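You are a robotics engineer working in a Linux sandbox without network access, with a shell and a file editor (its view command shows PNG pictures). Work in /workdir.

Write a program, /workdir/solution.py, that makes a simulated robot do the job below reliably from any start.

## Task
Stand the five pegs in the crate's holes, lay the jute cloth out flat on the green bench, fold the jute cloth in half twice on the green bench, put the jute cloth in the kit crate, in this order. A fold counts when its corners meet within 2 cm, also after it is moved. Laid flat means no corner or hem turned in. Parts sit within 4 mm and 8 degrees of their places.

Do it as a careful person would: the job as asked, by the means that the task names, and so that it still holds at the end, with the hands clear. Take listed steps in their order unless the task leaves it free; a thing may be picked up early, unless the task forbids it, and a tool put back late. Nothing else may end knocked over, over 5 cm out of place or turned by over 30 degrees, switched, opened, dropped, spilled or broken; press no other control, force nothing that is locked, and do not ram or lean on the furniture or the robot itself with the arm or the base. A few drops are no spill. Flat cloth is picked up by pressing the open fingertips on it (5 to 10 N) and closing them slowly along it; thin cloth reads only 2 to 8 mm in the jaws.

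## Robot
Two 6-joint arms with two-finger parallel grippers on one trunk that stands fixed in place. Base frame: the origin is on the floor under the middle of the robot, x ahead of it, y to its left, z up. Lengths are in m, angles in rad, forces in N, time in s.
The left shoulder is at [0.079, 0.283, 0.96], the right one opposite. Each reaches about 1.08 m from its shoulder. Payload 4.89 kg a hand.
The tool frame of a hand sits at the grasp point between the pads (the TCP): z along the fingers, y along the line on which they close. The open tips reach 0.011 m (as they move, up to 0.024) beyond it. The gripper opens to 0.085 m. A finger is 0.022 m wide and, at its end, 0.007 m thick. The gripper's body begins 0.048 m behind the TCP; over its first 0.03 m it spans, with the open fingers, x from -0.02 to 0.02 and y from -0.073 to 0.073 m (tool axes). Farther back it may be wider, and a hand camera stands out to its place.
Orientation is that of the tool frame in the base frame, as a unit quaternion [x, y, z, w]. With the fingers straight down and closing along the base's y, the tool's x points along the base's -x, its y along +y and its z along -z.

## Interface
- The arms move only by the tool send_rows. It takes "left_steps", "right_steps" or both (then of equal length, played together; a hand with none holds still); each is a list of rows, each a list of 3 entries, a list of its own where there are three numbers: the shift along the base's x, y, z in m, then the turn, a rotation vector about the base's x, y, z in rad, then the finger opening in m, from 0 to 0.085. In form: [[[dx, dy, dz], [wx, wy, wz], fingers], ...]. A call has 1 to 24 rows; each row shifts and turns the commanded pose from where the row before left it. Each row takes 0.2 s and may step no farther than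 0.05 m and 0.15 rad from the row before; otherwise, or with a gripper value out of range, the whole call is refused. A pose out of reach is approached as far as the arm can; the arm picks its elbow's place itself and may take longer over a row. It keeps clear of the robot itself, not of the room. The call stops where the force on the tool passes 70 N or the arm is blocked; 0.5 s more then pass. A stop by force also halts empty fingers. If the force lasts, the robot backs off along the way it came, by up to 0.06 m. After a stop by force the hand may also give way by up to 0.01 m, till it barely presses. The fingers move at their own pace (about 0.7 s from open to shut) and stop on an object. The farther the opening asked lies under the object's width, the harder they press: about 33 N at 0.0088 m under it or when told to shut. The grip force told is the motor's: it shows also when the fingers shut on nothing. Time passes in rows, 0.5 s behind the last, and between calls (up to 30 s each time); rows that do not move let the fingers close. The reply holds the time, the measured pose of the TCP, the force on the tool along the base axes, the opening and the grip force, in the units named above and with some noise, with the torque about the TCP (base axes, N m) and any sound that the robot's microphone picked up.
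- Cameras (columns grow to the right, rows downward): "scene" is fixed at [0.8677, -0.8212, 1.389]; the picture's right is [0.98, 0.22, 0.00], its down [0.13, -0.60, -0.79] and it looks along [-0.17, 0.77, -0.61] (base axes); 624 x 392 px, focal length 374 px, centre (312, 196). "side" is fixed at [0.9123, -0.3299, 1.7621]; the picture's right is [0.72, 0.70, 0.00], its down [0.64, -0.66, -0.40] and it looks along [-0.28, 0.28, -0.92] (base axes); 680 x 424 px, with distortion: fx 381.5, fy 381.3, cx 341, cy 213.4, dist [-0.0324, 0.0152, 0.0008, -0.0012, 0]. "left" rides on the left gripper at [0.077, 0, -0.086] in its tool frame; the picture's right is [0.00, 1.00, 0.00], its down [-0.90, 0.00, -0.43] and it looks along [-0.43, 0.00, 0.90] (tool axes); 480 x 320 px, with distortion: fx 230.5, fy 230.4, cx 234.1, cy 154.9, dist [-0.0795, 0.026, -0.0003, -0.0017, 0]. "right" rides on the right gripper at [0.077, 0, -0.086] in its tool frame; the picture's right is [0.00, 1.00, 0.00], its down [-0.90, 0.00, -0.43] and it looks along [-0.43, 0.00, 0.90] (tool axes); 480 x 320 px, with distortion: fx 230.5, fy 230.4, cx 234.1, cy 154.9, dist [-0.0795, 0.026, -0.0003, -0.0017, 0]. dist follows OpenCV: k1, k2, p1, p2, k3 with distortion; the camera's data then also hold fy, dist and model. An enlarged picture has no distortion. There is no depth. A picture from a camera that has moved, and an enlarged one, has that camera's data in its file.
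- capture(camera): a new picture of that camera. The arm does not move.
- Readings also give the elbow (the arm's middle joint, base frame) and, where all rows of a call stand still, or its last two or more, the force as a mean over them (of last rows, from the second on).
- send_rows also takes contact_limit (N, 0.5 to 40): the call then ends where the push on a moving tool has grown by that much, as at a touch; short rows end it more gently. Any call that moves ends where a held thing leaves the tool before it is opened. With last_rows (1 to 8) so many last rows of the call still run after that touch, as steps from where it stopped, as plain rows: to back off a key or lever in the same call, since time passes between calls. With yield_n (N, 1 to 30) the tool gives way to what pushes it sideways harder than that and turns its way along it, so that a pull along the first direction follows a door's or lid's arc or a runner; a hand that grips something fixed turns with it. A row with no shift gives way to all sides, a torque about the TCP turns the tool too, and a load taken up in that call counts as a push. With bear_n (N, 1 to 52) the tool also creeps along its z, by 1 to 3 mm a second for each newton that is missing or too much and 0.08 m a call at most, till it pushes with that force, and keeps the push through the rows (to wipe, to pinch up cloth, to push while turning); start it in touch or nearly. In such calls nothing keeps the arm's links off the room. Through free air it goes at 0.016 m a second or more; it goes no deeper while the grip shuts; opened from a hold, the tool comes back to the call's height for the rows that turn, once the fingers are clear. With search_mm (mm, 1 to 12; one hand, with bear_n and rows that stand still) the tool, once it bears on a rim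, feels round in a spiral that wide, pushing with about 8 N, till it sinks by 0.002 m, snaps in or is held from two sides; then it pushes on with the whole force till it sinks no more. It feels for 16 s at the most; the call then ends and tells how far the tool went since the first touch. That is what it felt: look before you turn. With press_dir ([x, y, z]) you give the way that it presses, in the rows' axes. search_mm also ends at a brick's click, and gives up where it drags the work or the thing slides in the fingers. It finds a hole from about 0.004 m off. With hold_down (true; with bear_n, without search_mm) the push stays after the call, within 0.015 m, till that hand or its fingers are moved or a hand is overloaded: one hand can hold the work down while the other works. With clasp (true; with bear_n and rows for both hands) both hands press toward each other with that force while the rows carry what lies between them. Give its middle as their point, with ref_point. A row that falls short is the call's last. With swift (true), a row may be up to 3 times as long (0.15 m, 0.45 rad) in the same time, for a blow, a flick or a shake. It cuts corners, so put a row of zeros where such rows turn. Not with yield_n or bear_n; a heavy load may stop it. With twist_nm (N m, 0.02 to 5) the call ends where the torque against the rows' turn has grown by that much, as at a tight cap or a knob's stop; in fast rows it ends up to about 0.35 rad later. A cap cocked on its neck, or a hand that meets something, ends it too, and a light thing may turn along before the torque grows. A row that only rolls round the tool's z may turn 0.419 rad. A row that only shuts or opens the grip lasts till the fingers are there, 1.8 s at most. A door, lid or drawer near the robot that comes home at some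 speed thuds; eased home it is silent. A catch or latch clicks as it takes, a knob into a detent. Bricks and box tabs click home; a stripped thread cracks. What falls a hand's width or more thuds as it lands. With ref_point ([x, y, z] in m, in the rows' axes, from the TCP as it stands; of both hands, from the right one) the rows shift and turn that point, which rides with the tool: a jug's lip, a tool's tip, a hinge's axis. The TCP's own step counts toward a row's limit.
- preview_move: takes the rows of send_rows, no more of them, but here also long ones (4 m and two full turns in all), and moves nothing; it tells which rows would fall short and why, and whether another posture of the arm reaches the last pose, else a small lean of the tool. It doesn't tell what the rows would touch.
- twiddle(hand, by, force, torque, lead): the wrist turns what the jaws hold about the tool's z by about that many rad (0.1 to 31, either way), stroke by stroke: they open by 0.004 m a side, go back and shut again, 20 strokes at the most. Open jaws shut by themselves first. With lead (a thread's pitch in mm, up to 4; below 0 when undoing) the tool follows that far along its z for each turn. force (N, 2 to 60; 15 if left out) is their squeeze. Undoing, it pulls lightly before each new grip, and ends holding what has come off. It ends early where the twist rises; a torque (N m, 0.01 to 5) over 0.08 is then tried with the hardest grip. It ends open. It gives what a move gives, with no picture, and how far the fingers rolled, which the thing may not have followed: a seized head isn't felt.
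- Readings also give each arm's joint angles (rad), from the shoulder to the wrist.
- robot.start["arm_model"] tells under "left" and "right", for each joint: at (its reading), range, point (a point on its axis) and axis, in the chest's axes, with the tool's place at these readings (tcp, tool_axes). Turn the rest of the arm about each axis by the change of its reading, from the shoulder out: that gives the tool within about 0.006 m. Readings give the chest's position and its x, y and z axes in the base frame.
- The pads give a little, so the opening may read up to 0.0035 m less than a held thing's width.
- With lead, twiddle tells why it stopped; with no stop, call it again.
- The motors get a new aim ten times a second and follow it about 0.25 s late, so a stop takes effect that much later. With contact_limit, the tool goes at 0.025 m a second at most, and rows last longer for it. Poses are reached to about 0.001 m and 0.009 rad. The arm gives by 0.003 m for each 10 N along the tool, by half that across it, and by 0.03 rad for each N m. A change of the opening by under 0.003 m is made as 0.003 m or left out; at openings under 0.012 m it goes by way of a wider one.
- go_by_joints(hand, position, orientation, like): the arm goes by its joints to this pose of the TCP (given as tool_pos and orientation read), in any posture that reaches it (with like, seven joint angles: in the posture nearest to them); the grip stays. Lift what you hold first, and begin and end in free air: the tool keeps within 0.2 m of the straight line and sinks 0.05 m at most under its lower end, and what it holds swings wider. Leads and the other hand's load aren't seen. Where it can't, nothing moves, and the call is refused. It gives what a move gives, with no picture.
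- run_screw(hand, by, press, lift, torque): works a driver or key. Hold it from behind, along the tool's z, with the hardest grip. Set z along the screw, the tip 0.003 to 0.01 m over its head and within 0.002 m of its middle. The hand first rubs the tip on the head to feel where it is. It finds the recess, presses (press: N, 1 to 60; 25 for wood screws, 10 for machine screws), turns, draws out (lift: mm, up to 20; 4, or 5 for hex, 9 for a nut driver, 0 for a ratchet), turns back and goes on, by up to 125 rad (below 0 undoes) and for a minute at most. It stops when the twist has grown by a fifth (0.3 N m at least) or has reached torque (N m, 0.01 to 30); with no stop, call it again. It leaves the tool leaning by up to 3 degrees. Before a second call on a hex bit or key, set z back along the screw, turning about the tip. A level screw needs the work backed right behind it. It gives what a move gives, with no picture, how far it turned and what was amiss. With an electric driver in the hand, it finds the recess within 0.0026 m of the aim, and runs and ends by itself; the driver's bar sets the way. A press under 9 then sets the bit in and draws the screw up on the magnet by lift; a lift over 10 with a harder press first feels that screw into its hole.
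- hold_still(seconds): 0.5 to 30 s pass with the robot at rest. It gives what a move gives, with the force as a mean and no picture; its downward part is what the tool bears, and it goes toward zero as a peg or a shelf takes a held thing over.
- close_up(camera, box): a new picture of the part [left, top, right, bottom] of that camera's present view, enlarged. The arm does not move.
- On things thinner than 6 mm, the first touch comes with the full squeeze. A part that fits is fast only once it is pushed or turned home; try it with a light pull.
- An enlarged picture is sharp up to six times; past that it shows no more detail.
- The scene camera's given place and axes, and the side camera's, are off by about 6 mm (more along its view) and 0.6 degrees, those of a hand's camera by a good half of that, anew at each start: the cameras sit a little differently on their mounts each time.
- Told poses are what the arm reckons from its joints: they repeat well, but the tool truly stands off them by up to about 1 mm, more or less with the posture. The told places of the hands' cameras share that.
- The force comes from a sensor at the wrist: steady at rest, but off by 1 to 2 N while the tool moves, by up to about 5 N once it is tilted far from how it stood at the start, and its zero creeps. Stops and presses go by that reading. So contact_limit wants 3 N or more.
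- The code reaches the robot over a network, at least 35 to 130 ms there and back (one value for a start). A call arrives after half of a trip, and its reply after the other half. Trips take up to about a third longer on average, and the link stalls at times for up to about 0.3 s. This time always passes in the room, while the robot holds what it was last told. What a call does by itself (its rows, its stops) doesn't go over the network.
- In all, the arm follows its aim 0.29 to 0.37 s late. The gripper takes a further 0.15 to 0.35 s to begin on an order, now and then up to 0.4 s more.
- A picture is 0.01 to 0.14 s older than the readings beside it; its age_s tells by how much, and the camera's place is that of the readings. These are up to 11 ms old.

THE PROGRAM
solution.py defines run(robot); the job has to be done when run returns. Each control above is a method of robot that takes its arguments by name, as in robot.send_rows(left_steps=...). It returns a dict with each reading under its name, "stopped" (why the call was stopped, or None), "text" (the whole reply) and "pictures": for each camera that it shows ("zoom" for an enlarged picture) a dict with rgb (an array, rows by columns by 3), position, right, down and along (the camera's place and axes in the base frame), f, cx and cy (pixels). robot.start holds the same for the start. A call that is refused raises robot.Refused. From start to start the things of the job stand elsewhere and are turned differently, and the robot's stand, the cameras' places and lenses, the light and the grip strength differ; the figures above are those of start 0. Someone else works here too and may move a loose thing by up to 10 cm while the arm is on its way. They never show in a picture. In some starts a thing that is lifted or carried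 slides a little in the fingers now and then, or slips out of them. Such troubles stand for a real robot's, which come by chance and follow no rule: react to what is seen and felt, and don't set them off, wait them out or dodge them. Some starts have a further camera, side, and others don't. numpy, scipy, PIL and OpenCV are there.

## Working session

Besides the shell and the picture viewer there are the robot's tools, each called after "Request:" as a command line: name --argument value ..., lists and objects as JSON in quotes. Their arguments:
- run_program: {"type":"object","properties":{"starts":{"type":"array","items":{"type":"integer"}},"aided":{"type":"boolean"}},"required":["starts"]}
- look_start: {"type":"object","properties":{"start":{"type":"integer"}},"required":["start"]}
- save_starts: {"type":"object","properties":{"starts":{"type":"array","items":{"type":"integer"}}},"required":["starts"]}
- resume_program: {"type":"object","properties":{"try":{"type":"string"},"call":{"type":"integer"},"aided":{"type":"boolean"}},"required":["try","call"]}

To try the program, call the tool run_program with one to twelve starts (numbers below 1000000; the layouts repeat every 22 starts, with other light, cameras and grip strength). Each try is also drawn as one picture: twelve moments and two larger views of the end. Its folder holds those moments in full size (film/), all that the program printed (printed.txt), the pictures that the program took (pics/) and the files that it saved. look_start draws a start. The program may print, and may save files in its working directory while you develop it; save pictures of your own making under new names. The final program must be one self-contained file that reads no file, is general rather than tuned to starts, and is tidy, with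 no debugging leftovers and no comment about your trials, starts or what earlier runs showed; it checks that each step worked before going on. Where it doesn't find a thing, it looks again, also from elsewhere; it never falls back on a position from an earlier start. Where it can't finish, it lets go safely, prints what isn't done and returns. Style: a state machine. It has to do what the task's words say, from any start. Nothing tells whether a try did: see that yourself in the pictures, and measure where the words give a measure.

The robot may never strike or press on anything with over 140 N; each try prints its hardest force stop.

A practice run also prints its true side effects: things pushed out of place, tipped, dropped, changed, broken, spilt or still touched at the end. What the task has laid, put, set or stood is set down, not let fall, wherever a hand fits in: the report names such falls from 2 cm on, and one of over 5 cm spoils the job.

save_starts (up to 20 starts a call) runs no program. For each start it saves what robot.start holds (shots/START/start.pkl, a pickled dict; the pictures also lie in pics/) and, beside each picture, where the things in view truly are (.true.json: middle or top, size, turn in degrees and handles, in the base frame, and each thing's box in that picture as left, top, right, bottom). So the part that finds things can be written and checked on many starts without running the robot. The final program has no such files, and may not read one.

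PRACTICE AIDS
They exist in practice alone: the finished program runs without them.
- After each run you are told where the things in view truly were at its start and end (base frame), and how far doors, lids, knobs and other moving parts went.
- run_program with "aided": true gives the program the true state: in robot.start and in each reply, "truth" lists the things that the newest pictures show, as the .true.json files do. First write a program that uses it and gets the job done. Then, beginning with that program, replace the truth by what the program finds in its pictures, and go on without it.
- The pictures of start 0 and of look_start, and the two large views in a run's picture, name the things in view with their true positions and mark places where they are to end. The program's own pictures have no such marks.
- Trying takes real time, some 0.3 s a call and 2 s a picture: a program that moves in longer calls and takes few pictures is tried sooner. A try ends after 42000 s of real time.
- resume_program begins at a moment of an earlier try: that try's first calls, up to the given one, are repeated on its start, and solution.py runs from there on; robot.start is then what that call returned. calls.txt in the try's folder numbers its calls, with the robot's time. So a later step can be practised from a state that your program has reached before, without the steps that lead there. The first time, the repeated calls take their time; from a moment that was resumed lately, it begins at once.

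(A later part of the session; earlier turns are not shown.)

Request:
run_program --starts '[22,23,24,25,26,27,28,29,30,31,32,33]' --aided true

```text
start 22: the program ran to its end; ended at 404 s after 295 calls; force stops 0; side effects: none; picture: runs/073_start22/film.png
truly, at the start (base frame, m): ground peg middle [0.67, 0.26, 0.798], turned -82.0 degrees; ground peg middle [0.699, 0.313, 0.798], turned -82.0 degrees; ground peg middle [0.741, 0.27, 0.798], turned -82.0 degrees; ground peg middle [0.77, 0.323, 0.798], turned -82.0 degrees; ground peg middle [0.812, 0.28, 0.798], turned -82.0 degrees; jute cloth middle [0.791, -0.028, 0.743], its own corners [[0.688, 0.161, 0.741], [0.61, -0.175, 0.742], [0.663, -0.083, 0.742], [0.806, 0.04, 0.743]], 56% lying open; green bench top [0.86, -0.01, 0.74], turned -90.0 degrees; kit crate top [0.839, -0.37, 0.745], turned -90.0 degrees; peg block middle [0.739, 0.297, 0.757], turned -82.0 degrees; kit crate middle [0.82, -0.37, 0.76], turned -90.0 degrees
truly, at the end (base frame, m): ground peg middle [0.677, -0.274, 0.798], turned -14.0 degrees; ground peg middle [0.675, -0.37, 0.798], turned 107.0 degrees; ground peg middle [0.675, -0.466, 0.798], turned 109.0 degrees; ground peg middle [0.675, -0.322, 0.798], turned 105.0 degrees; ground peg middle [0.675, -0.418, 0.798], turned 108.0 degrees; jute cloth middle [0.72, -0.118, 0.755], its own corners [[0.678, -0.213, 0.741], [0.94, -0.164, 0.759], [0.811, -0.166, 0.741], [0.704, -0.031, 0.75]], 33% lying open; green bench top [0.86, -0.01, 0.74], turned -90.0 degrees; kit crate top [0.838, -0.37, 0.745], turned -90.0 degrees; peg block middle [0.739, 0.297, 0.757], turned -82.0 degrees; kit crate middle [0.819, -0.37, 0.76], turned -90.0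 degrees
FAULT pass_peg left [0.705 0.138 0.885] [0.0, 0.0357] 31.2
pass_peg: the left hand lost its hold
FAULT spread left [0.663 0.151 0.958] [0.0, 0.0015] 318.1
spread: the left hand lost its hold
spread: the cloth's near hem does not lie free
spread: the cloth's near hem does not lie free
spread: the cloth's near hem does not lie free
spread: the cloth's near hem does not lie free
spread: the cloth's near hem does not lie free
spread: the cloth's near hem does not lie free
spread: the cloth's near hem does not lie free
Not done: lay the cloth flat; fold it once; fold it twice; put it in the crate

start 23: the program ran to its end; ended at 466 s after 320 calls; force stops 0; side effects: none; picture: runs/073_start23/film.png
truly, at the start (base frame, m): ground peg middle [0.729, 0.13, 0.798], turned -68.0 degrees; ground peg middle [0.744, 0.188, 0.798], turned -68.0 degrees; ground peg middle [0.796, 0.157, 0.798], turned -68.0 degrees; ground peg middle [0.811, 0.215, 0.798], turned -68.0 degrees; ground peg middle [0.863, 0.184, 0.798], turned -68.0 degrees; jute cloth middle [0.834, -0.111, 0.743], its own corners [[0.655, 0.008, 0.741], [0.742, -0.325, 0.742], [0.747, -0.22, 0.742], [0.814, -0.041, 0.744]], 56% lying open; green bench top [0.91, -0.11, 0.74], turned -90.0 degrees; kit crate top [0.889, -0.47, 0.745], turned -90.0 degrees; kit crate middle [0.87, -0.47, 0.76], turned -90.0 degrees
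truly, at the end (base frame, m): ground peg middle [0.73, -0.567, 0.798], turned 135.0 degrees; ground peg middle [0.727, -0.373, 0.798], turned 76.0 degrees; ground peg middle [0.73, -0.519, 0.798], turned 135.0 degrees; ground peg middle [0.729, -0.423, 0.798], turned 135.0 degrees; ground peg middle [0.73, -0.471, 0.798], turned 135.0 degrees; jute cloth middle [0.766, 0.036, 0.757], its own corners [[0.996, 0.056, 0.755], [0.738, 0.082, 0.756], [0.795, 0.025, 0.741], [0.815, 0.082, 0.741]], 24% lying open; green bench top [0.91, -0.11, 0.74], turned -90.0 degrees; kit crate top [0.89, -0.47, 0.745], turned -90.0 degrees; peg block middle [0.82, 0.176, 0.757], turned -68.0 degrees; kit crate middle [0.87, -0.47, 0.76], turned -90.0 degrees
FAULT pass_peg left [ 0.794 -0.099  0.883] [0.0, 0.0352] 122.8
pass_peg: the left hand lost its hold
pass_peg: stopped in row 17 (left hand): the arm was blocked (forearm on something outside); the commanded pose is now the measured one
pass_peg: stopped in row 16 (left hand): the arm was blocked (forearm on something outside); the commanded pose is now the measured one
pass_peg: stopped in row 15 (left hand): the arm was blocked (forearm on something outside); the commanded pose is now the measured one
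recover_peg: stopped in row 3 (left hand): the arm was blocked; the commanded pose is now the measured one
FAULT spread right [ 0.767 -0.269  1.199] [0.0016, 0.0] 417.2
spread: the right hand lost its hold
spread: the cloth's near hem does not lie free
spread: the cloth's near hem does not lie free
spread: the cloth's near hem does not lie free
Not done: lay the cloth flat; fold it once; fold it twice; put it in the crate

start 24: the program ran to its end; ended at 504 s after 355 calls; force stops 0; side effects: jute cover on the floor; picture: runs/073_start24/film.png
truly, at the start (base frame, m): ground peg middle [0.718, 0.284, 0.798], turned -72.0 degrees; ground peg middle [0.737, 0.34, 0.798], turned -72.0 degrees; ground peg middle [0.786, 0.306, 0.798], turned -72.0 degrees; ground peg middle [0.806, 0.363, 0.798], turned -72.0 degrees; ground peg middle [0.855, 0.328, 0.798], turned -72.0 degrees; jute cloth middle [0.778, -0.016, 0.744], its own corners [[0.634, 0.144, 0.741], [0.635, -0.2, 0.742], [0.666, -0.099, 0.742], [0.775, 0.054, 0.743]], 55% lying open; green bench top [0.86, -0.01, 0.74], turned -90.0 degrees; kit crate top [0.839, -0.37, 0.745], turned -90.0 degrees; peg block middle [0.779, 0.332, 0.757], turned -72.0 degrees; kit crate middle [0.82, -0.37, 0.76], turned -90.0 degrees
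truly, at the end (base frame, m): ground peg middle [0.695, -0.276, 0.798], turned 76.0 degrees; ground peg middle [0.693, -0.419, 0.798], turned 112.0 degrees; ground peg middle [0.692, -0.466, 0.798], turned 115.0 degrees; ground peg middle [0.694, -0.323, 0.798], turned 104.0 degrees; ground peg middle [0.693, -0.373, 0.798], turned 115.0 degrees; jute cloth middle [0.579, -0.023, 0.014], its own corners [[0.632, 0.156, 0.001], [0.614, -0.144, 0.001], [0.571, -0.216, 0.001], [0.596, 0.104, 0.002]], 22% lying open; green bench top [0.86, -0.01, 0.74], turned -90.0 degrees; kit crate top [0.854, -0.374, 0.745], turned -91.0 degrees; peg block middle [0.779, 0.332, 0.757], turned -72.0 degrees; kit crate middle [0.835, -0.373, 0.76], turned -91.0 degrees
FAULT set_peg right [ 0.715 -0.112  0.849] [0.0451, 0.0] 42.8
set_peg: the right hand lost its hold
FAULT spread left [0.858 0.149 0.874] [0.0, 0.0021] 391.3
spread: the left hand lost its hold
spread: the cloth's near hem does not lie free
spread: the cloth's near hem does not lie free
spread: the cloth's near hem does not lie free
spread: the cloth's near hem does not lie free
spread: the cloth's near hem does not lie free
spread: the cloth's near hem does not lie free
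spread: the cloth's near hem does not lie free
Not done: lay the cloth flat; fold it once; fold it twice; put it in the crate

start 25: the program ran to its end; ended at 545 s after 372 calls; force stops 0; side effects: none; picture: runs/073_start25/film.png
truly, at the start (base frame, m): ground peg middle [0.691, 0.36, 0.798], turned -127.0 degrees; ground peg middle [0.749, 0.376, 0.798], turned -127.0 degrees; ground peg middle [0.749, 0.316, 0.798], turned -127.0 degrees; ground peg middle [0.806, 0.333, 0.798], turned -127.0 degrees; ground peg middle [0.806, 0.273, 0.798], turned -127.0 degrees; jute cloth middle [0.867, -0.004, 0.744], its own corners [[0.724, 0.157, 0.741], [0.723, -0.187, 0.742], [0.755, -0.087, 0.742], [0.865, 0.066, 0.743]], 56% lying open; green bench top [0.86, -0.01, 0.74], turned -90.0 degrees; kit crate top [0.839, -0.37, 0.745], turned -90.0 degrees; kit crate middle [0.82, -0.37, 0.76], turned -90.0 degrees; peg block middle [0.766, 0.336, 0.757], turned -127.0 degrees
truly, at the end (base frame, m): ground peg middle [0.676, -0.37, 0.798], turned 54.0 degrees; ground peg middle [0.676, -0.322, 0.798], turned 47.0 degrees; ground peg middle [0.674, -0.275, 0.798], turned 164.0 degrees; ground peg middle [0.676, -0.418, 0.798], turned 78.0 degrees; ground peg middle [0.676, -0.466, 0.798], turned 65.0 degrees; jute cloth middle [0.937, 0.013, 0.75], its own corners [[0.898, 0.212, 0.741], [0.799, -0.127, 0.741], [0.916, 0.001, 0.757], [0.794, 0.128, 0.755]], 42% lying open; green bench top [0.86, -0.01, 0.74], turned -90.0 degrees; kit crate top [0.837, -0.37, 0.745], turned -90.0 degrees; peg block middle [0.766, 0.336, 0.757], turned -127.0 degrees; kit crate middle [0.817, -0.37, 0.76], turned -90.0 degrees
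FAULT set_peg right [ 0.685 -0.23   0.85 ] [0.0451, 0.0] 89.3
set_peg: the right hand lost its hold
FAULT fold_once right [ 0.64  -0.173  0.905] [0.0017, 0.0] 420.9
fold_once: the right hand lost its hold
spread: the cloth's near hem does not lie free
spread: the cloth's near hem does not lie free
spread: the cloth's near hem does not lie free
spread: the cloth's near hem does not lie free
spread: the cloth's near hem does not lie free
spread: the cloth's near hem does not lie free
spread: the cloth's near hem does not lie free
Not done: lay the cloth flat; fold it once; fold it twice; put it in the crate

start 26: the program ran to its end; ended at 820 s after 560 calls; force stops 0; side effects: none; picture: runs/073_start26/film.png
truly, at the start (base frame, m): ground peg middle [0.696, 0.211, 0.798], turned -74.0 degrees; ground peg middle [0.718, 0.267, 0.798], turned -74.0 degrees; ground peg middle [0.765, 0.231, 0.798], turned -74.0 degrees; ground peg middle [0.787, 0.287, 0.798], turned -74.0 degrees; ground peg middle [0.835, 0.25, 0.798], turned -74.0 degrees; jute cloth middle [0.855, 0.004, 0.743], its own corners [[0.744, 0.189, 0.741], [0.679, -0.149, 0.742], [0.729, -0.056, 0.742], [0.867, 0.072, 0.744]], 56% lying open; green bench top [0.86, -0.01, 0.74], turned -90.0 degrees; kit crate top [0.839, -0.37, 0.745], turned -90.0 degrees; peg block middle [0.759, 0.257, 0.757], turned -74.0 degrees; kit crate middle [0.82, -0.37, 0.76], turned -90.0 degrees
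truly, at the end (base frame, m): ground peg middle [0.681, -0.475, 0.798], turned 123.0 degrees; ground peg middle [0.68, -0.381, 0.798], turned 121.0 degrees; ground peg middle [0.68, -0.427, 0.798], turned 119.0 degrees; ground peg middle [0.679, -0.333, 0.798], turned 114.0 degrees; ground peg middle [0.677, -0.284, 0.798], turned -109.0 degrees; jute cloth middle [0.84, -0.382, 0.749], its own corners [[0.739, -0.468, 0.752], [0.741, -0.471, 0.746], [0.738, -0.469, 0.747], [0.738, -0.469, 0.749]], 26% lying open; green bench top [0.86, -0.01, 0.74], turned -90.0 degrees; kit crate top [0.84, -0.377, 0.745], turned -89.0 degrees; kit crate middle [0.821, -0.378, 0.76], turned -89.0 degrees; peg block middle [0.759, 0.254, 0.757], turned -73.0 degrees
FAULT set_peg right [ 0.679 -0.177  0.851] [0.0449, 0.0] 177.9
set_peg: the right hand lost its hold
pick_fallen: something is in the way of the fingers
pick_fallen: something is in the way of the fingers
pick_fallen: something is in the way of the fingers
pick_fallen: something is in the way of the fingers
pick_fallen: something is in the way of the fingers
FAULT fold_once left [0.847 0.145 0.972] [0.0, 0.0016] 627.9
fold_once: the left hand lost its hold

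start 27: the program ran to its end; ended at 583 s after 375 calls; force stops 0; side effects: jute cover is still touched; picture: runs/073_start27/film.png
truly, at the start (base frame, m): ground peg middle [0.826, 0.277, 0.798], turned -58.0 degrees; ground peg middle [0.83, 0.336, 0.798], turned -58.0 degrees; ground peg middle [0.887, 0.315, 0.798], turned -58.0 degrees; ground peg middle [0.891, 0.375, 0.798], turned -58.0 degrees; ground peg middle [0.947, 0.354, 0.798], turned -58.0 degrees; jute cloth middle [0.862, -0.003, 0.744], its own corners [[0.682, 0.116, 0.741], [0.769, -0.217, 0.742], [0.774, -0.111, 0.742], [0.843, 0.064, 0.743]], 56% lying open; green bench top [0.86, -0.01, 0.74], turned -90.0 degrees; kit crate top [0.839, -0.37, 0.745], turned -90.0 degrees; kit crate middle [0.82, -0.37, 0.76], turned -90.0 degrees
truly, at the end (base frame, m): ground peg middle [0.675, -0.274, 0.798], turned 133.0 degrees; ground peg middle [0.677, -0.466, 0.798], turned 130.0 degrees; ground peg middle [0.677, -0.418, 0.798], turned 131.0 degrees; ground peg middle [0.677, -0.37, 0.798], turned 127.0 degrees; ground peg middle [0.676, -0.321, 0.798], turned 130.0 degrees; jute cloth middle [0.658, 0.242, 0.812], its own corners [[0.721, 0.235, 0.743], [0.578, 0.147, 0.71], [0.56, 0.2, 0.71], [0.72, 0.249, 0.894]], 19% lying open; green bench top [0.86, -0.01, 0.74], turned -90.0 degrees; kit crate top [0.837, -0.37, 0.745], turned -90.0 degrees; kit crate middle [0.818, -0.37, 0.76], turned -90.0 degrees; peg block middle [0.874, 0.338, 0.757], turned -58.0 degrees
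FAULT set_peg right [ 0.669 -0.358  0.852] [0.0455, 0.0] 49.8
set_peg: the right hand lost its hold
FAULT fold_twice left [0.721 0.037 0.84 ] [0.0013, 0.0023] 497.8
fold_twice: the left hand lost its hold
recover_cloth: stopped in row 5 (left hand): the held thing left the tool; the commanded pose is now the measured one
spread: the cloth's near hem does not lie free
spread: the cloth's near hem does not lie free
spread: the cloth's near hem does not lie free
spread: the cloth's near hem does not lie free
spread: the cloth's near hem does not lie free
spread: the cloth's near hem does not lie free
Not done: lay the cloth flat; fold it once; fold it twice; put it in the crate

start 28: the program ran to its end; ended at 706 s after 442 calls; force stops 0; side effects: none; picture: runs/073_start28/film.png
truly, at the start (base frame, m): ground peg middle [0.727, 0.25, 0.798], turned -82.0 degrees; ground peg middle [0.756, 0.302, 0.798], turned -82.0 degrees; ground peg middle [0.798, 0.26, 0.798], turned -82.0 degrees; ground peg middle [0.827, 0.312, 0.798], turned -82.0 degrees; ground peg middle [0.869, 0.27, 0.798], turned -82.0 degrees; jute cloth middle [0.789, -0.07, 0.744], its own corners [[0.647, 0.092, 0.741], [0.644, -0.252, 0.742], [0.676, -0.152, 0.742], [0.788, -0.001, 0.743]], 55% lying open; green bench top [0.86, -0.06, 0.74], turned -90.0 degrees; kit crate top [0.839, -0.42, 0.745], turned -90.0 degrees; peg block middle [0.796, 0.286, 0.757], turned -82.0 degrees; kit crate middle [0.82, -0.42, 0.76], turned -90.0 degrees
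truly, at the end (base frame, m): ground peg middle [0.675, -0.515, 0.798], turned 105.0 degrees; ground peg middle [0.677, -0.372, 0.798], turned 107.0 degrees; ground peg middle [0.677, -0.468, 0.798], turned 109.0 degrees; ground peg middle [0.676, -0.323, 0.798], turned 15.0 degrees; ground peg middle [0.677, -0.42, 0.798], turned 108.0 degrees; jute cloth middle [0.854, -0.41, 0.752], its own corners [[0.738, -0.508, 0.75], [0.742, -0.507, 0.746], [0.749, -0.498, 0.748], [0.905, -0.354, 0.749]], 26% lying open; green bench top [0.86, -0.06, 0.74], turned -90.0 degrees; kit crate top [0.838, -0.419, 0.745], turned -90.0 degrees; kit crate middle [0.819, -0.419, 0.76], turned -90.0 degrees; peg block middle [0.796, 0.286, 0.757], turned -82.0 degrees
FAULT pass_peg left [0.823 0.283 0.886] [0.0, 0.0351] 216.8
pass_peg: the left hand lost its hold
choose_peg: the crate is not in sight
FAULT fold_twice right [0.587 0.027 0.856] [0.0024, 0.0] 432.8
fold_twice: the right hand lost its hold
lay_again: the cloth does not slide over the bench's edge
check_crate: the crate is not in sight
spread: the cloth's near hem does not lie free
judge_cloth: the cloth is not in sight
judge_cloth: the cloth is not in sight
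judge_cloth: the cloth is not in sight
Not done: lay the cloth flat; fold it once; fold it twice; put it in the crate

start 29: the program ran to its end; ended at 749 s after 460 calls; force stops 0; side effects: none; picture: runs/073_start29/film.png
truly, at the start (base frame, m): ground peg middle [0.733, 0.233, 0.798], turned -69.0 degrees; ground peg middle [0.75, 0.291, 0.798], turned -69.0 degrees; ground peg middle [0.801, 0.259, 0.798], turned -69.0 degrees; ground peg middle [0.818, 0.316, 0.798], turned -69.0 degrees; ground peg middle [0.868, 0.284, 0.798], turned -69.0 degrees; jute cloth middle [0.833, -0.041, 0.744], its own corners [[0.707, 0.133, 0.741], [0.672, -0.209, 0.742], [0.713, -0.113, 0.742], [0.837, 0.03, 0.744]], 55% lying open; green bench top [0.86, -0.01, 0.74], turned -90.0 degrees; kit crate top [0.839, -0.37, 0.745], turned -90.0 degrees; kit crate middle [0.82, -0.37, 0.76], turned -90.0 degrees; peg block middle [0.793, 0.284, 0.757], turned -69.0 degrees
truly, at the end (base frame, m): ground peg middle [0.678, -0.467, 0.798], turned 129.0 degrees; ground peg middle [0.678, -0.419, 0.798], turned 122.0 degrees; ground peg middle [0.677, -0.274, 0.798], turned 75.0 degrees; ground peg middle [0.677, -0.323, 0.798], turned 119.0 degrees; ground peg middle [0.678, -0.371, 0.798], turned 121.0 degrees; jute cloth middle [0.632, -0.007, 0.728], its own corners [[0.57, 0.176, 0.717], [0.783, -0.058, 0.741], [0.581, -0.136, 0.574], [0.562, 0.175, 0.722]], 33% lying open; green bench top [0.86, -0.01, 0.74], turned -90.0 degrees; kit crate top [0.839, -0.371, 0.745], turned -90.0 degrees; kit crate middle [0.82, -0.371, 0.76], turned -90.0 degrees; peg block middle [0.793, 0.284, 0.757], turned -69.0 degrees
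FAULT pass_peg left [0.8   0.236 0.886] [0.0, 0.0353] 76.3
pass_peg: the left hand lost its hold
pass_peg: a place is out of reach
pass_peg: a place is out of reach
pass_peg: a place is out of reach
FAULT fold_twice left [ 0.72  -0.09   0.835] [0.0, 0.0029] 491.2
fold_twice: the left hand lost its hold
spread: the cloth does not slide over the bench's edge
spread: the cloth does not slide over the bench's edge
spread: the cloth does not slide over the bench's edge
spread: the cloth does not slide over the bench's edge
Not done: lay the cloth flat; fold it once; fold it twice; put it in the crate

start 30: the program ran to its end; ended at 495 s after 306 calls; force stops 0; side effects: none; picture: runs/073_start30/film.png
truly, at the start (base frame, m): ground peg middle [0.704, 0.307, 0.798], turned -78.0 degrees; ground peg middle [0.729, 0.361, 0.798], turned -78.0 degrees; ground peg middle [0.774, 0.322, 0.798], turned -78.0 degrees; ground peg middle [0.799, 0.377, 0.798], turned -78.0 degrees; ground peg middle [0.844, 0.337, 0.798], turned -78.0 degrees; jute cloth middle [0.816, 0.126, 0.743], its own corners [[0.658, 0.272, 0.741], [0.693, -0.07, 0.742], [0.714, 0.032, 0.742], [0.806, 0.196, 0.743]], 55% lying open; green bench top [0.86, 0.09, 0.74], turned -90.0 degrees; kit crate top [0.839, -0.27, 0.745], turned -90.0 degrees; peg block middle [0.77, 0.348, 0.757], turned -78.0 degrees; kit crate middle [0.82, -0.27, 0.76], turned -90.0 degrees
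truly, at the end (base frame, m): ground peg middle [0.666, -0.376, 0.798], turned 108.0 degrees; ground peg middle [0.665, -0.232, 0.798], turned 106.0 degrees; ground peg middle [0.667, -0.328, 0.798], turned 106.0 degrees; ground peg middle [0.665, -0.184, 0.798], turned -75.0 degrees; ground peg middle [0.666, -0.28, 0.798], turned 106.0 degrees; jute cloth middle [0.818, -0.274, 0.75], its own corners [[0.734, -0.375, 0.752], [0.723, -0.37, 0.746], [0.722, -0.369, 0.748], [0.731, -0.375, 0.748]], 26% lying open; green bench top [0.86, 0.09, 0.74], turned -90.0 degrees; kit crate top [0.828, -0.276, 0.745], turned -89.0 degrees; kit crate middle [0.808, -0.277, 0.76], turned -89.0 degrees; peg block middle [0.77, 0.348, 0.757], turned -78.0 degrees
FAULT set_peg right [0.733 0.094 0.85 ] [0.0448, 0.0] 219.6
set_peg: the right hand lost its hold
set_peg: the hole is no longer there
FAULT fold_twice right [ 0.595 -0.018  0.815] [0.0023, 0.0023] 431.9

start 31: the program ran to its end; ended at 483 s after 342 calls; force stops 0; side effects: jute cover on the floor; picture: runs/073_start31/film.png
truly, at the start (base frame, m): ground peg middle [0.807, 0.277, 0.798], turned -63.0 degrees; ground peg middle [0.818, 0.336, 0.798], turned -63.0 degrees; ground peg middle [0.872, 0.309, 0.798], turned -63.0 degrees; ground peg middle [0.882, 0.368, 0.798], turned -63.0 degrees; ground peg middle [0.936, 0.341, 0.798], turned -63.0 degrees; jute cloth middle [0.826, 0.1, 0.744], its own corners [[0.692, 0.269, 0.742], [0.674, -0.075, 0.742], [0.71, 0.023, 0.742], [0.827, 0.17, 0.743]], 55% lying open; green bench top [0.86, 0.04, 0.74], turned -90.0 degrees; kit crate top [0.839, -0.32, 0.745], turned -90.0 degrees; kit crate middle [0.82, -0.32, 0.76], turned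 -90.0 degrees; peg block middle [0.861, 0.334, 0.757], turned -63.0 degrees
truly, at the end (base frame, m): ground peg middle [0.677, -0.422, 0.798], turned 134.0 degrees; ground peg middle [0.681, -0.325, 0.798], turned 135.0 degrees; ground peg middle [0.679, -0.373, 0.798], turned 134.0 degrees; ground peg middle [0.68, -0.231, 0.798], turned 75.0 degrees; ground peg middle [0.681, -0.277, 0.798], turned 130.0 degrees; jute cloth middle [0.575, 0.056, 0.014], its own corners [[0.648, 0.221, 0.015], [0.659, 0.064, 0.001], [0.574, 0.097, 0.001], [0.481, 0.122, 0.001]], 22% lying open; green bench top [0.86, 0.04, 0.74], turned -90.0 degrees; kit crate top [0.842, -0.326, 0.745], turned -90.0 degrees; kit crate middle [0.822, -0.326, 0.76], turned -90.0 degrees; peg block middle [0.861, 0.334, 0.757], turned -63.0 degrees
FAULT pass_peg left [0.775 0.125 0.884] [0.0, 0.0352] 162.1
pass_peg: the left hand lost its hold
set_peg: stopped in row 3 (right hand): the arm was blocked (forearm on something outside); the commanded pose is now the measured one
spread: the cloth does not slide over the bench's edge
spread: the cloth does not slide over the bench's edge
spread: the cloth does not slide over the bench's edge
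spread: the cloth's near hem does not lie free
spread: the cloth's near hem does not lie free
spread: the cloth's near hem does not lie free
spread: the cloth's near hem does not lie free
Not done: lay the cloth flat; fold it once; fold it twice; put it in the crate

start 32: the program ran to its end; ended at 574 s after 362 calls; force stops 0; side effects: none; picture: runs/073_start32/film.png
truly, at the start (base frame, m): ground peg middle [0.715, 0.261, 0.798], turned -109.0 degrees; ground peg middle [0.764, 0.295, 0.798], turned -109.0 degrees; ground peg middle [0.783, 0.238, 0.798], turned -109.0 degrees; ground peg middle [0.832, 0.272, 0.798], turned -109.0 degrees; ground peg middle [0.851, 0.215, 0.798], turned -109.0 degrees; jute cloth middle [0.838, 0.038, 0.744], its own corners [[0.709, 0.209, 0.741], [0.681, -0.134, 0.742], [0.72, -0.035, 0.742], [0.841, 0.108, 0.744]], 55% lying open; green bench top [0.86, -0.01, 0.74], turned -90.0 degrees; kit crate top [0.839, -0.37, 0.745], turned -90.0 degrees; peg block middle [0.793, 0.262, 0.757], turned -109.0 degrees
truly, at the end (base frame, m): ground peg middle [0.675, -0.274, 0.798], turned 165.0 degrees; ground peg middle [0.674, -0.322, 0.798], turned 81.0 degrees; ground peg middle [0.676, -0.466, 0.798], turned 85.0 degrees; ground peg middle [0.676, -0.37, 0.798], turned 81.0 degrees; ground peg middle [0.675, -0.418, 0.798], turned 86.0 degrees; jute cloth middle [0.693, -0.093, 0.751], its own corners [[0.695, -0.214, 0.746], [0.682, -0.203, 0.741], [0.692, -0.215, 0.741], [0.706, -0.209, 0.741]], 22% lying open; green bench top [0.86, -0.01, 0.74], turned -90.0 degrees; kit crate top [0.837, -0.37, 0.745], turned -90.0 degrees; kit crate middle [0.818, -0.37, 0.76], turned -90.0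 degrees; peg block middle [0.793, 0.262, 0.757], turned -109.0 degrees
FAULT set_peg right [ 0.72  -0.06   0.848] [0.0449, 0.0] 140.3
set_peg: the right hand lost its hold
FAULT stow right [ 0.733 -0.086  1.038] [0.0852, 0.0] 491.0
stow: the right hand lost its hold
spread: the cloth's near hem does not lie free
spread: the cloth's near hem does not lie free
spread: the cloth's near hem does not lie free
spread: the cloth's near hem does not lie free
spread: the cloth's near hem does not lie free
spread: the cloth's near hem does not lie free
spread: the cloth's near hem does not lie free
Not done: lay the cloth flat; fold it once; fold it twice; put it in the crate

start 33: the program ran to its end; ended at 655 s after 382 calls; force stops 0; side effects: none; picture: runs/073_start33/film.png
truly, at the start (base frame, m): ground peg middle [0.672, 0.226, 0.798], turned -91.0 degrees; ground peg middle [0.709, 0.274, 0.798], turned -91.0 degrees; ground peg middle [0.744, 0.225, 0.798], turned -91.0 degrees; ground peg middle [0.781, 0.273, 0.798], turned -91.0 degrees; ground peg middle [0.816, 0.224, 0.798], turned -91.0 degrees; jute cloth middle [0.852, 0.002, 0.743], its own corners [[0.751, 0.191, 0.741], [0.67, -0.143, 0.742], [0.725, -0.054, 0.742], [0.866, 0.072, 0.743]], 56% lying open; green bench top [0.86, -0.01, 0.74], turned -90.0 degrees; kit crate top [0.839, -0.37, 0.745], turned -90.0 degrees; kit crate middle [0.82, -0.37, 0.76], turned -90.0 degrees; peg block middle [0.746, 0.252, 0.757], turned -91.0 degrees
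truly, at the end (base frame, m): ground peg middle [0.675, -0.466, 0.798], turned 106.0 degrees; ground peg middle [0.677, -0.37, 0.798], turned 103.0 degrees; ground peg middle [0.676, -0.274, 0.798], turned -48.0 degrees; ground peg middle [0.675, -0.322, 0.798], turned 102.0 degrees; ground peg middle [0.676, -0.417, 0.798], turned 105.0 degrees; jute cloth middle [0.834, -0.365, 0.75], its own corners [[0.739, -0.463, 0.752], [0.737, -0.454, 0.746], [0.738, -0.453, 0.748], [0.737, -0.454, 0.749]], 26% lying open; green bench top [0.86, -0.01, 0.74], turned -90.0 degrees; kit crate top [0.838, -0.37, 0.745], turned -90.0 degrees; kit crate middle [0.818, -0.37, 0.76], turned -90.0 degrees; peg block middle [0.746, 0.252, 0.757], turned -91.0 degrees
FAULT pass_peg left [0.745 0.206 0.886] [0.0, 0.0352] 32.5
pass_peg: the left hand lost its hold
pass_peg: a place is out of reach
pass_peg: a place is out of reach
pass_peg: a place is out of reach
FAULT fold_once left right [0.879 0.156 0.959] [0.0, 0.0] 465.1
fold_once: the left hand lost its hold
```

```bash
cd /workdir && for s in 23 31 29; do echo == $s; python3 dev/lg.py 073_start$s measure_fallen take_peg odd pick_fallen lay_peg recover_peg pass_peg find_fallen | cut -c1-250 | tail -32; done
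```

```text
== 23
 412.0 n279 odd ['hardest press of base, trunk or arm so far: 80 N']
 414.5 n280 odd ['hardest press of base, trunk or arm so far: 80 N']
 417.2 n281 odd ['hardest press of base, trunk or arm so far: 80 N']
 421.6 n282 odd ['hardest press of base, trunk or arm so far: 80 N']
 423.1 n283 odd ['hardest press of base, trunk or arm so far: 80 N']
 424.4 n284 odd ['hardest press of base, trunk or arm so far: 80 N']
 425.9 n285 odd ['hardest press of base, trunk or arm so far: 80 N']
 429.2 n286 odd ['hardest press of base, trunk or arm so far: 80 N']
 432.5 n287 odd ['hardest press of base, trunk or arm so far: 80 N']
 434.5 n289 odd ['hardest press of base, trunk or arm so far: 80 N']
 435.7 n292 odd ['hardest press of base, trunk or arm so far: 80 N']
 437.0 n293 odd ['hardest press of base, trunk or arm so far: 80 N']
 437.9 n294 odd ['hardest press of base, trunk or arm so far: 80 N']
 439.6 n295 odd ['hardest press of base, trunk or arm so far: 80 N']
 441.7 n296 odd ['hardest press of base, trunk or arm so far: 80 N']
 443.7 n298 odd ['hardest press of base, trunk or arm so far: 80 N']
 444.9 n301 odd ['hardest press of base, trunk or arm so far: 80 N']
 446.2 n302 odd ['hardest press of base, trunk or arm so far: 80 N']
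 447.1 n303 odd ['hardest press of base, trunk or arm so far: 80 N']
 448.9 n304 odd ['hardest press of base, trunk or arm so far: 80 N']
 451.0 n305 odd ['hardest press of base, trunk or arm so far: 80 N']
 453.2 n307 odd ['hardest press of base, trunk or arm so far: 80 N']
 454.4 n310 odd ['hardest press of base, trunk or arm so far: 80 N']
 455.7 n311 odd ['hardest press of base, trunk or arm so far: 80 N']
 456.6 n312 odd ['hardest press of base, trunk or arm so far: 80 N']
 458.3 n313 odd ['hardest press of base, trunk or arm so far: 80 N']
 460.4 n314 odd ['hardest press of base, trunk or arm so far: 80 N']
 461.3 n316 odd ['hardest press of base, trunk or arm so far: 80 N']
 462.6 n317 odd ['hardest press of base, trunk or arm so far: 80 N']
 463.5 n318 odd ['hardest press of base, trunk or arm so far: 80 N']
 464.8 n319 odd ['hardest press of base, trunk or arm so far: 80 N']
 466.1 n320 odd ['hardest press of base, trunk or arm so far: 80 N']
== 31
 435.6 n299 odd ['hardest press of base, trunk or arm so far: 79 N']
 439.2 n300 odd ['hardest press of base, trunk or arm so far: 79 N']
 440.5 n301 odd ['hardest press of base, trunk or arm so far: 79 N']
 443.7 n302 odd ['hardest press of base, trunk or arm so far: 79 N']
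 444.9 n305 odd ['hardest press of base, trunk or arm so far: 79 N']
 446.2 n306 odd ['hardest press of base, trunk or arm so far: 79 N']
 447.0 n307 odd ['hardest press of base, trunk or arm so far: 79 N']
 448.7 n308 odd ['hardest press of base, trunk or arm so far: 79 N']
 450.5 n309 odd ['hardest press of base, trunk or arm so far: 79 N']
 452.5 n311 odd ['hardest press of base, trunk or arm so far: 79 N']
 453.6 n314 odd ['hardest press of base, trunk or arm so far: 79 N']
 454.9 n315 odd ['hardest press of base, trunk or arm so far: 79 N']
 455.7 n316 odd ['hardest press of base, trunk or arm so far: 79 N']
 457.4 n317 odd ['hardest press of base, trunk or arm so far: 79 N']
 459.2 n318 odd ['hardest press of base, trunk or arm so far: 79 N']
 461.2 n320 odd ['hardest press of base, trunk or arm so far: 79 N']
 462.4 n323 odd ['hardest press of base, trunk or arm so far: 79 N']
 463.6 n324 odd ['hardest press of base, trunk or arm so far: 79 N']
 464.5 n325 odd ['hardest press of base, trunk or arm so far: 79 N']
 466.3 n326 odd ['hardest press of base, trunk or arm so far: 79 N']
 468.3 n327 odd ['hardest press of base, trunk or arm so far: 79 N']
 470.2 n329 odd ['hardest press of base, trunk or arm so far: 79 N']
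 471.4 n332 odd ['hardest press of base, trunk or arm so far: 79 N']
 472.6 n333 odd ['hardest press of base, trunk or arm so far: 79 N']
 473.5 n334 odd ['hardest press of base, trunk or arm so far: 79 N']
 475.1 n335 odd ['hardest press of base, trunk or arm so far: 79 N']
 477.0 n336 odd ['hardest press of base, trunk or arm so far: 79 N']
 477.9 n338 odd ['hardest press of base, trunk or arm so far: 79 N']
 479.2 n339 odd ['hardest press of base, trunk or arm so far: 79 N']
 480.0 n340 odd ['hardest press of base, trunk or arm so far: 79 N']
 481.3 n341 odd ['hardest press of base, trunk or arm so far: 79 N']
 482.5 n342 odd ['hardest press of base, trunk or arm so far: 79 N']
== 29
  22.9 n 26 take_peg gaps [24.1 85.3] peg [732.7 231.4 845.6 732.7 231.4 744.6] miderr [-0.3 -1.6 -0.4] tilt 3.0 crate [ 820. -370.] -90.0
  37.2 n 34 pass_peg gaps [45.4  8.6] crate [ 820. -370.] -90.0
  68.2 n 55 take_peg gaps [24.1 85. ] peg [800.2 256.7 845.6 800.2 256.7 744.6] miderr [-0.8 -2.3 -0.4] tilt 4.0 crate [ 820. -370.] -90.0
  76.3 n 59 pass_peg gaps [ 0.  35.3] SETBACK the left hand lost its hold crate [ 820. -370.] -90.0
  83.8 n 64 recover_peg gaps [85.3 85.3] crate [ 820. -370.] -90.0
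  96.0 n 76 take_peg gaps [24.5 85.3] peg [749.8 287.8 845.6 749.8 287.8 744.6] miderr [-0.2 -3.2 -0.4] tilt 4.0 crate [ 820. -370.] -90.0
 110.0 n 84 pass_peg gaps [45.4  8.6] crate [ 820. -370.] -90.0
 141.2 n105 take_peg gaps [24.1 85.3] peg [867.7 282.2 845.6 867.7 282.2 744.6] miderr [-0.3 -1.8 -0.4] tilt 3.0 crate [ 819. -370.] -90.0
 156.2 n113 pass_peg gaps [45.4  8.6] crate [ 819. -370.] -90.0
 187.7 n134 take_peg gaps [24.1 85.3] peg [816.5 313.8 845.6 816.5 313.8 744.6] miderr [-1.5 -2.2 -0.4] tilt 4.0 crate [ 819. -370.] -90.0
 202.1 n142 pass_peg gaps [45.4  8.6] crate [ 819. -370.] -90.0
 241.9 n177 find_fallen gaps [85.3 85. ] crate [ 819. -371.] -90.0
 245.6 n181 measure_fallen gaps [85.3 85. ] peg [810.1 248.2 788.2 833.3 163.8 740.3] miderr [ 1.1  0.1 -0.6] tilt 62.0 crate [ 819. -371.] -90.0
 256.9 n184 take_peg gaps [23.8 85. ] peg [810.1 248.2 788.2 833.3 163.8 740.3] miderr [ 1.1  0.1 -0.6] tilt 63.0 crate [ 819. -371.] -90.0
 258.9 n185 pick_fallen gaps [23.8 85. ] crate [ 819. -371.] -90.0
 261.8 n186 odd ['left hand out of reach, approached as far as the arm can: row 11 (row 11: joint 6 at its end (1 is at the shoulder); short by 0.012 m and 0.14 rad)']
 261.8 n186 pass_peg gaps [23.8 35.3] SETBACK a place is out of reach crate [ 819. -371.] -90.0
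 268.8 n191 recover_peg gaps [23.8 85. ] crate [ 819. -371.] -90.0
 270.5 n193 odd ['left hand out of reach, approached as far as the arm can: row 1 (row 1: joint 6 at its end (1 is at the shoulder); short by 0.01 m and 0.105 rad)']
 270.5 n193 pass_peg gaps [23.8 34.9] SETBACK a place is out of reach crate [ 819. -371.] -90.0
 277.1 n198 recover_peg gaps [23.8 85.3] crate [ 819. -371.] -90.0
 278.9 n200 odd ['left hand out of reach, approached as far as the arm can: row 1 (row 1: joint 6 at its end (1 is at the shoulder); short by 0.01 m and 0.105 rad)']
 278.9 n200 pass_peg gaps [23.8 34.6] SETBACK a place is out of reach crate [ 819. -371.] -90.0
 299.9 n210 lay_peg gaps [40. 85.] crate [ 819. -371.] -90.0
 299.9 n210 recover_peg gaps [40. 85.] crate [ 819. -371.] -90.0
 322.2 n235 find_fallen gaps [85. 85.] crate [ 819. -371.] -90.0
 325.7 n239 measure_fallen gaps [85. 85.] peg [737.6   3.  754.8 736.8 101.6 742.5] miderr [ 0.2  0.8 -0. ] tilt 85.0 crate [ 819. -371.] -90.0
 336.8 n242 take_peg gaps [23. 85.] peg [737.6   3.  754.8 736.8 101.6 742.5] miderr [ 0.2  0.8 -0. ] tilt 85.0 crate [ 819. -371.] -90.0
 339.0 n243 pick_fallen gaps [23. 85.] crate [ 819. -371.] -90.0
 351.7 n250 pass_peg gaps [44.6  8.6] crate [ 819. -371.] -90.0
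```

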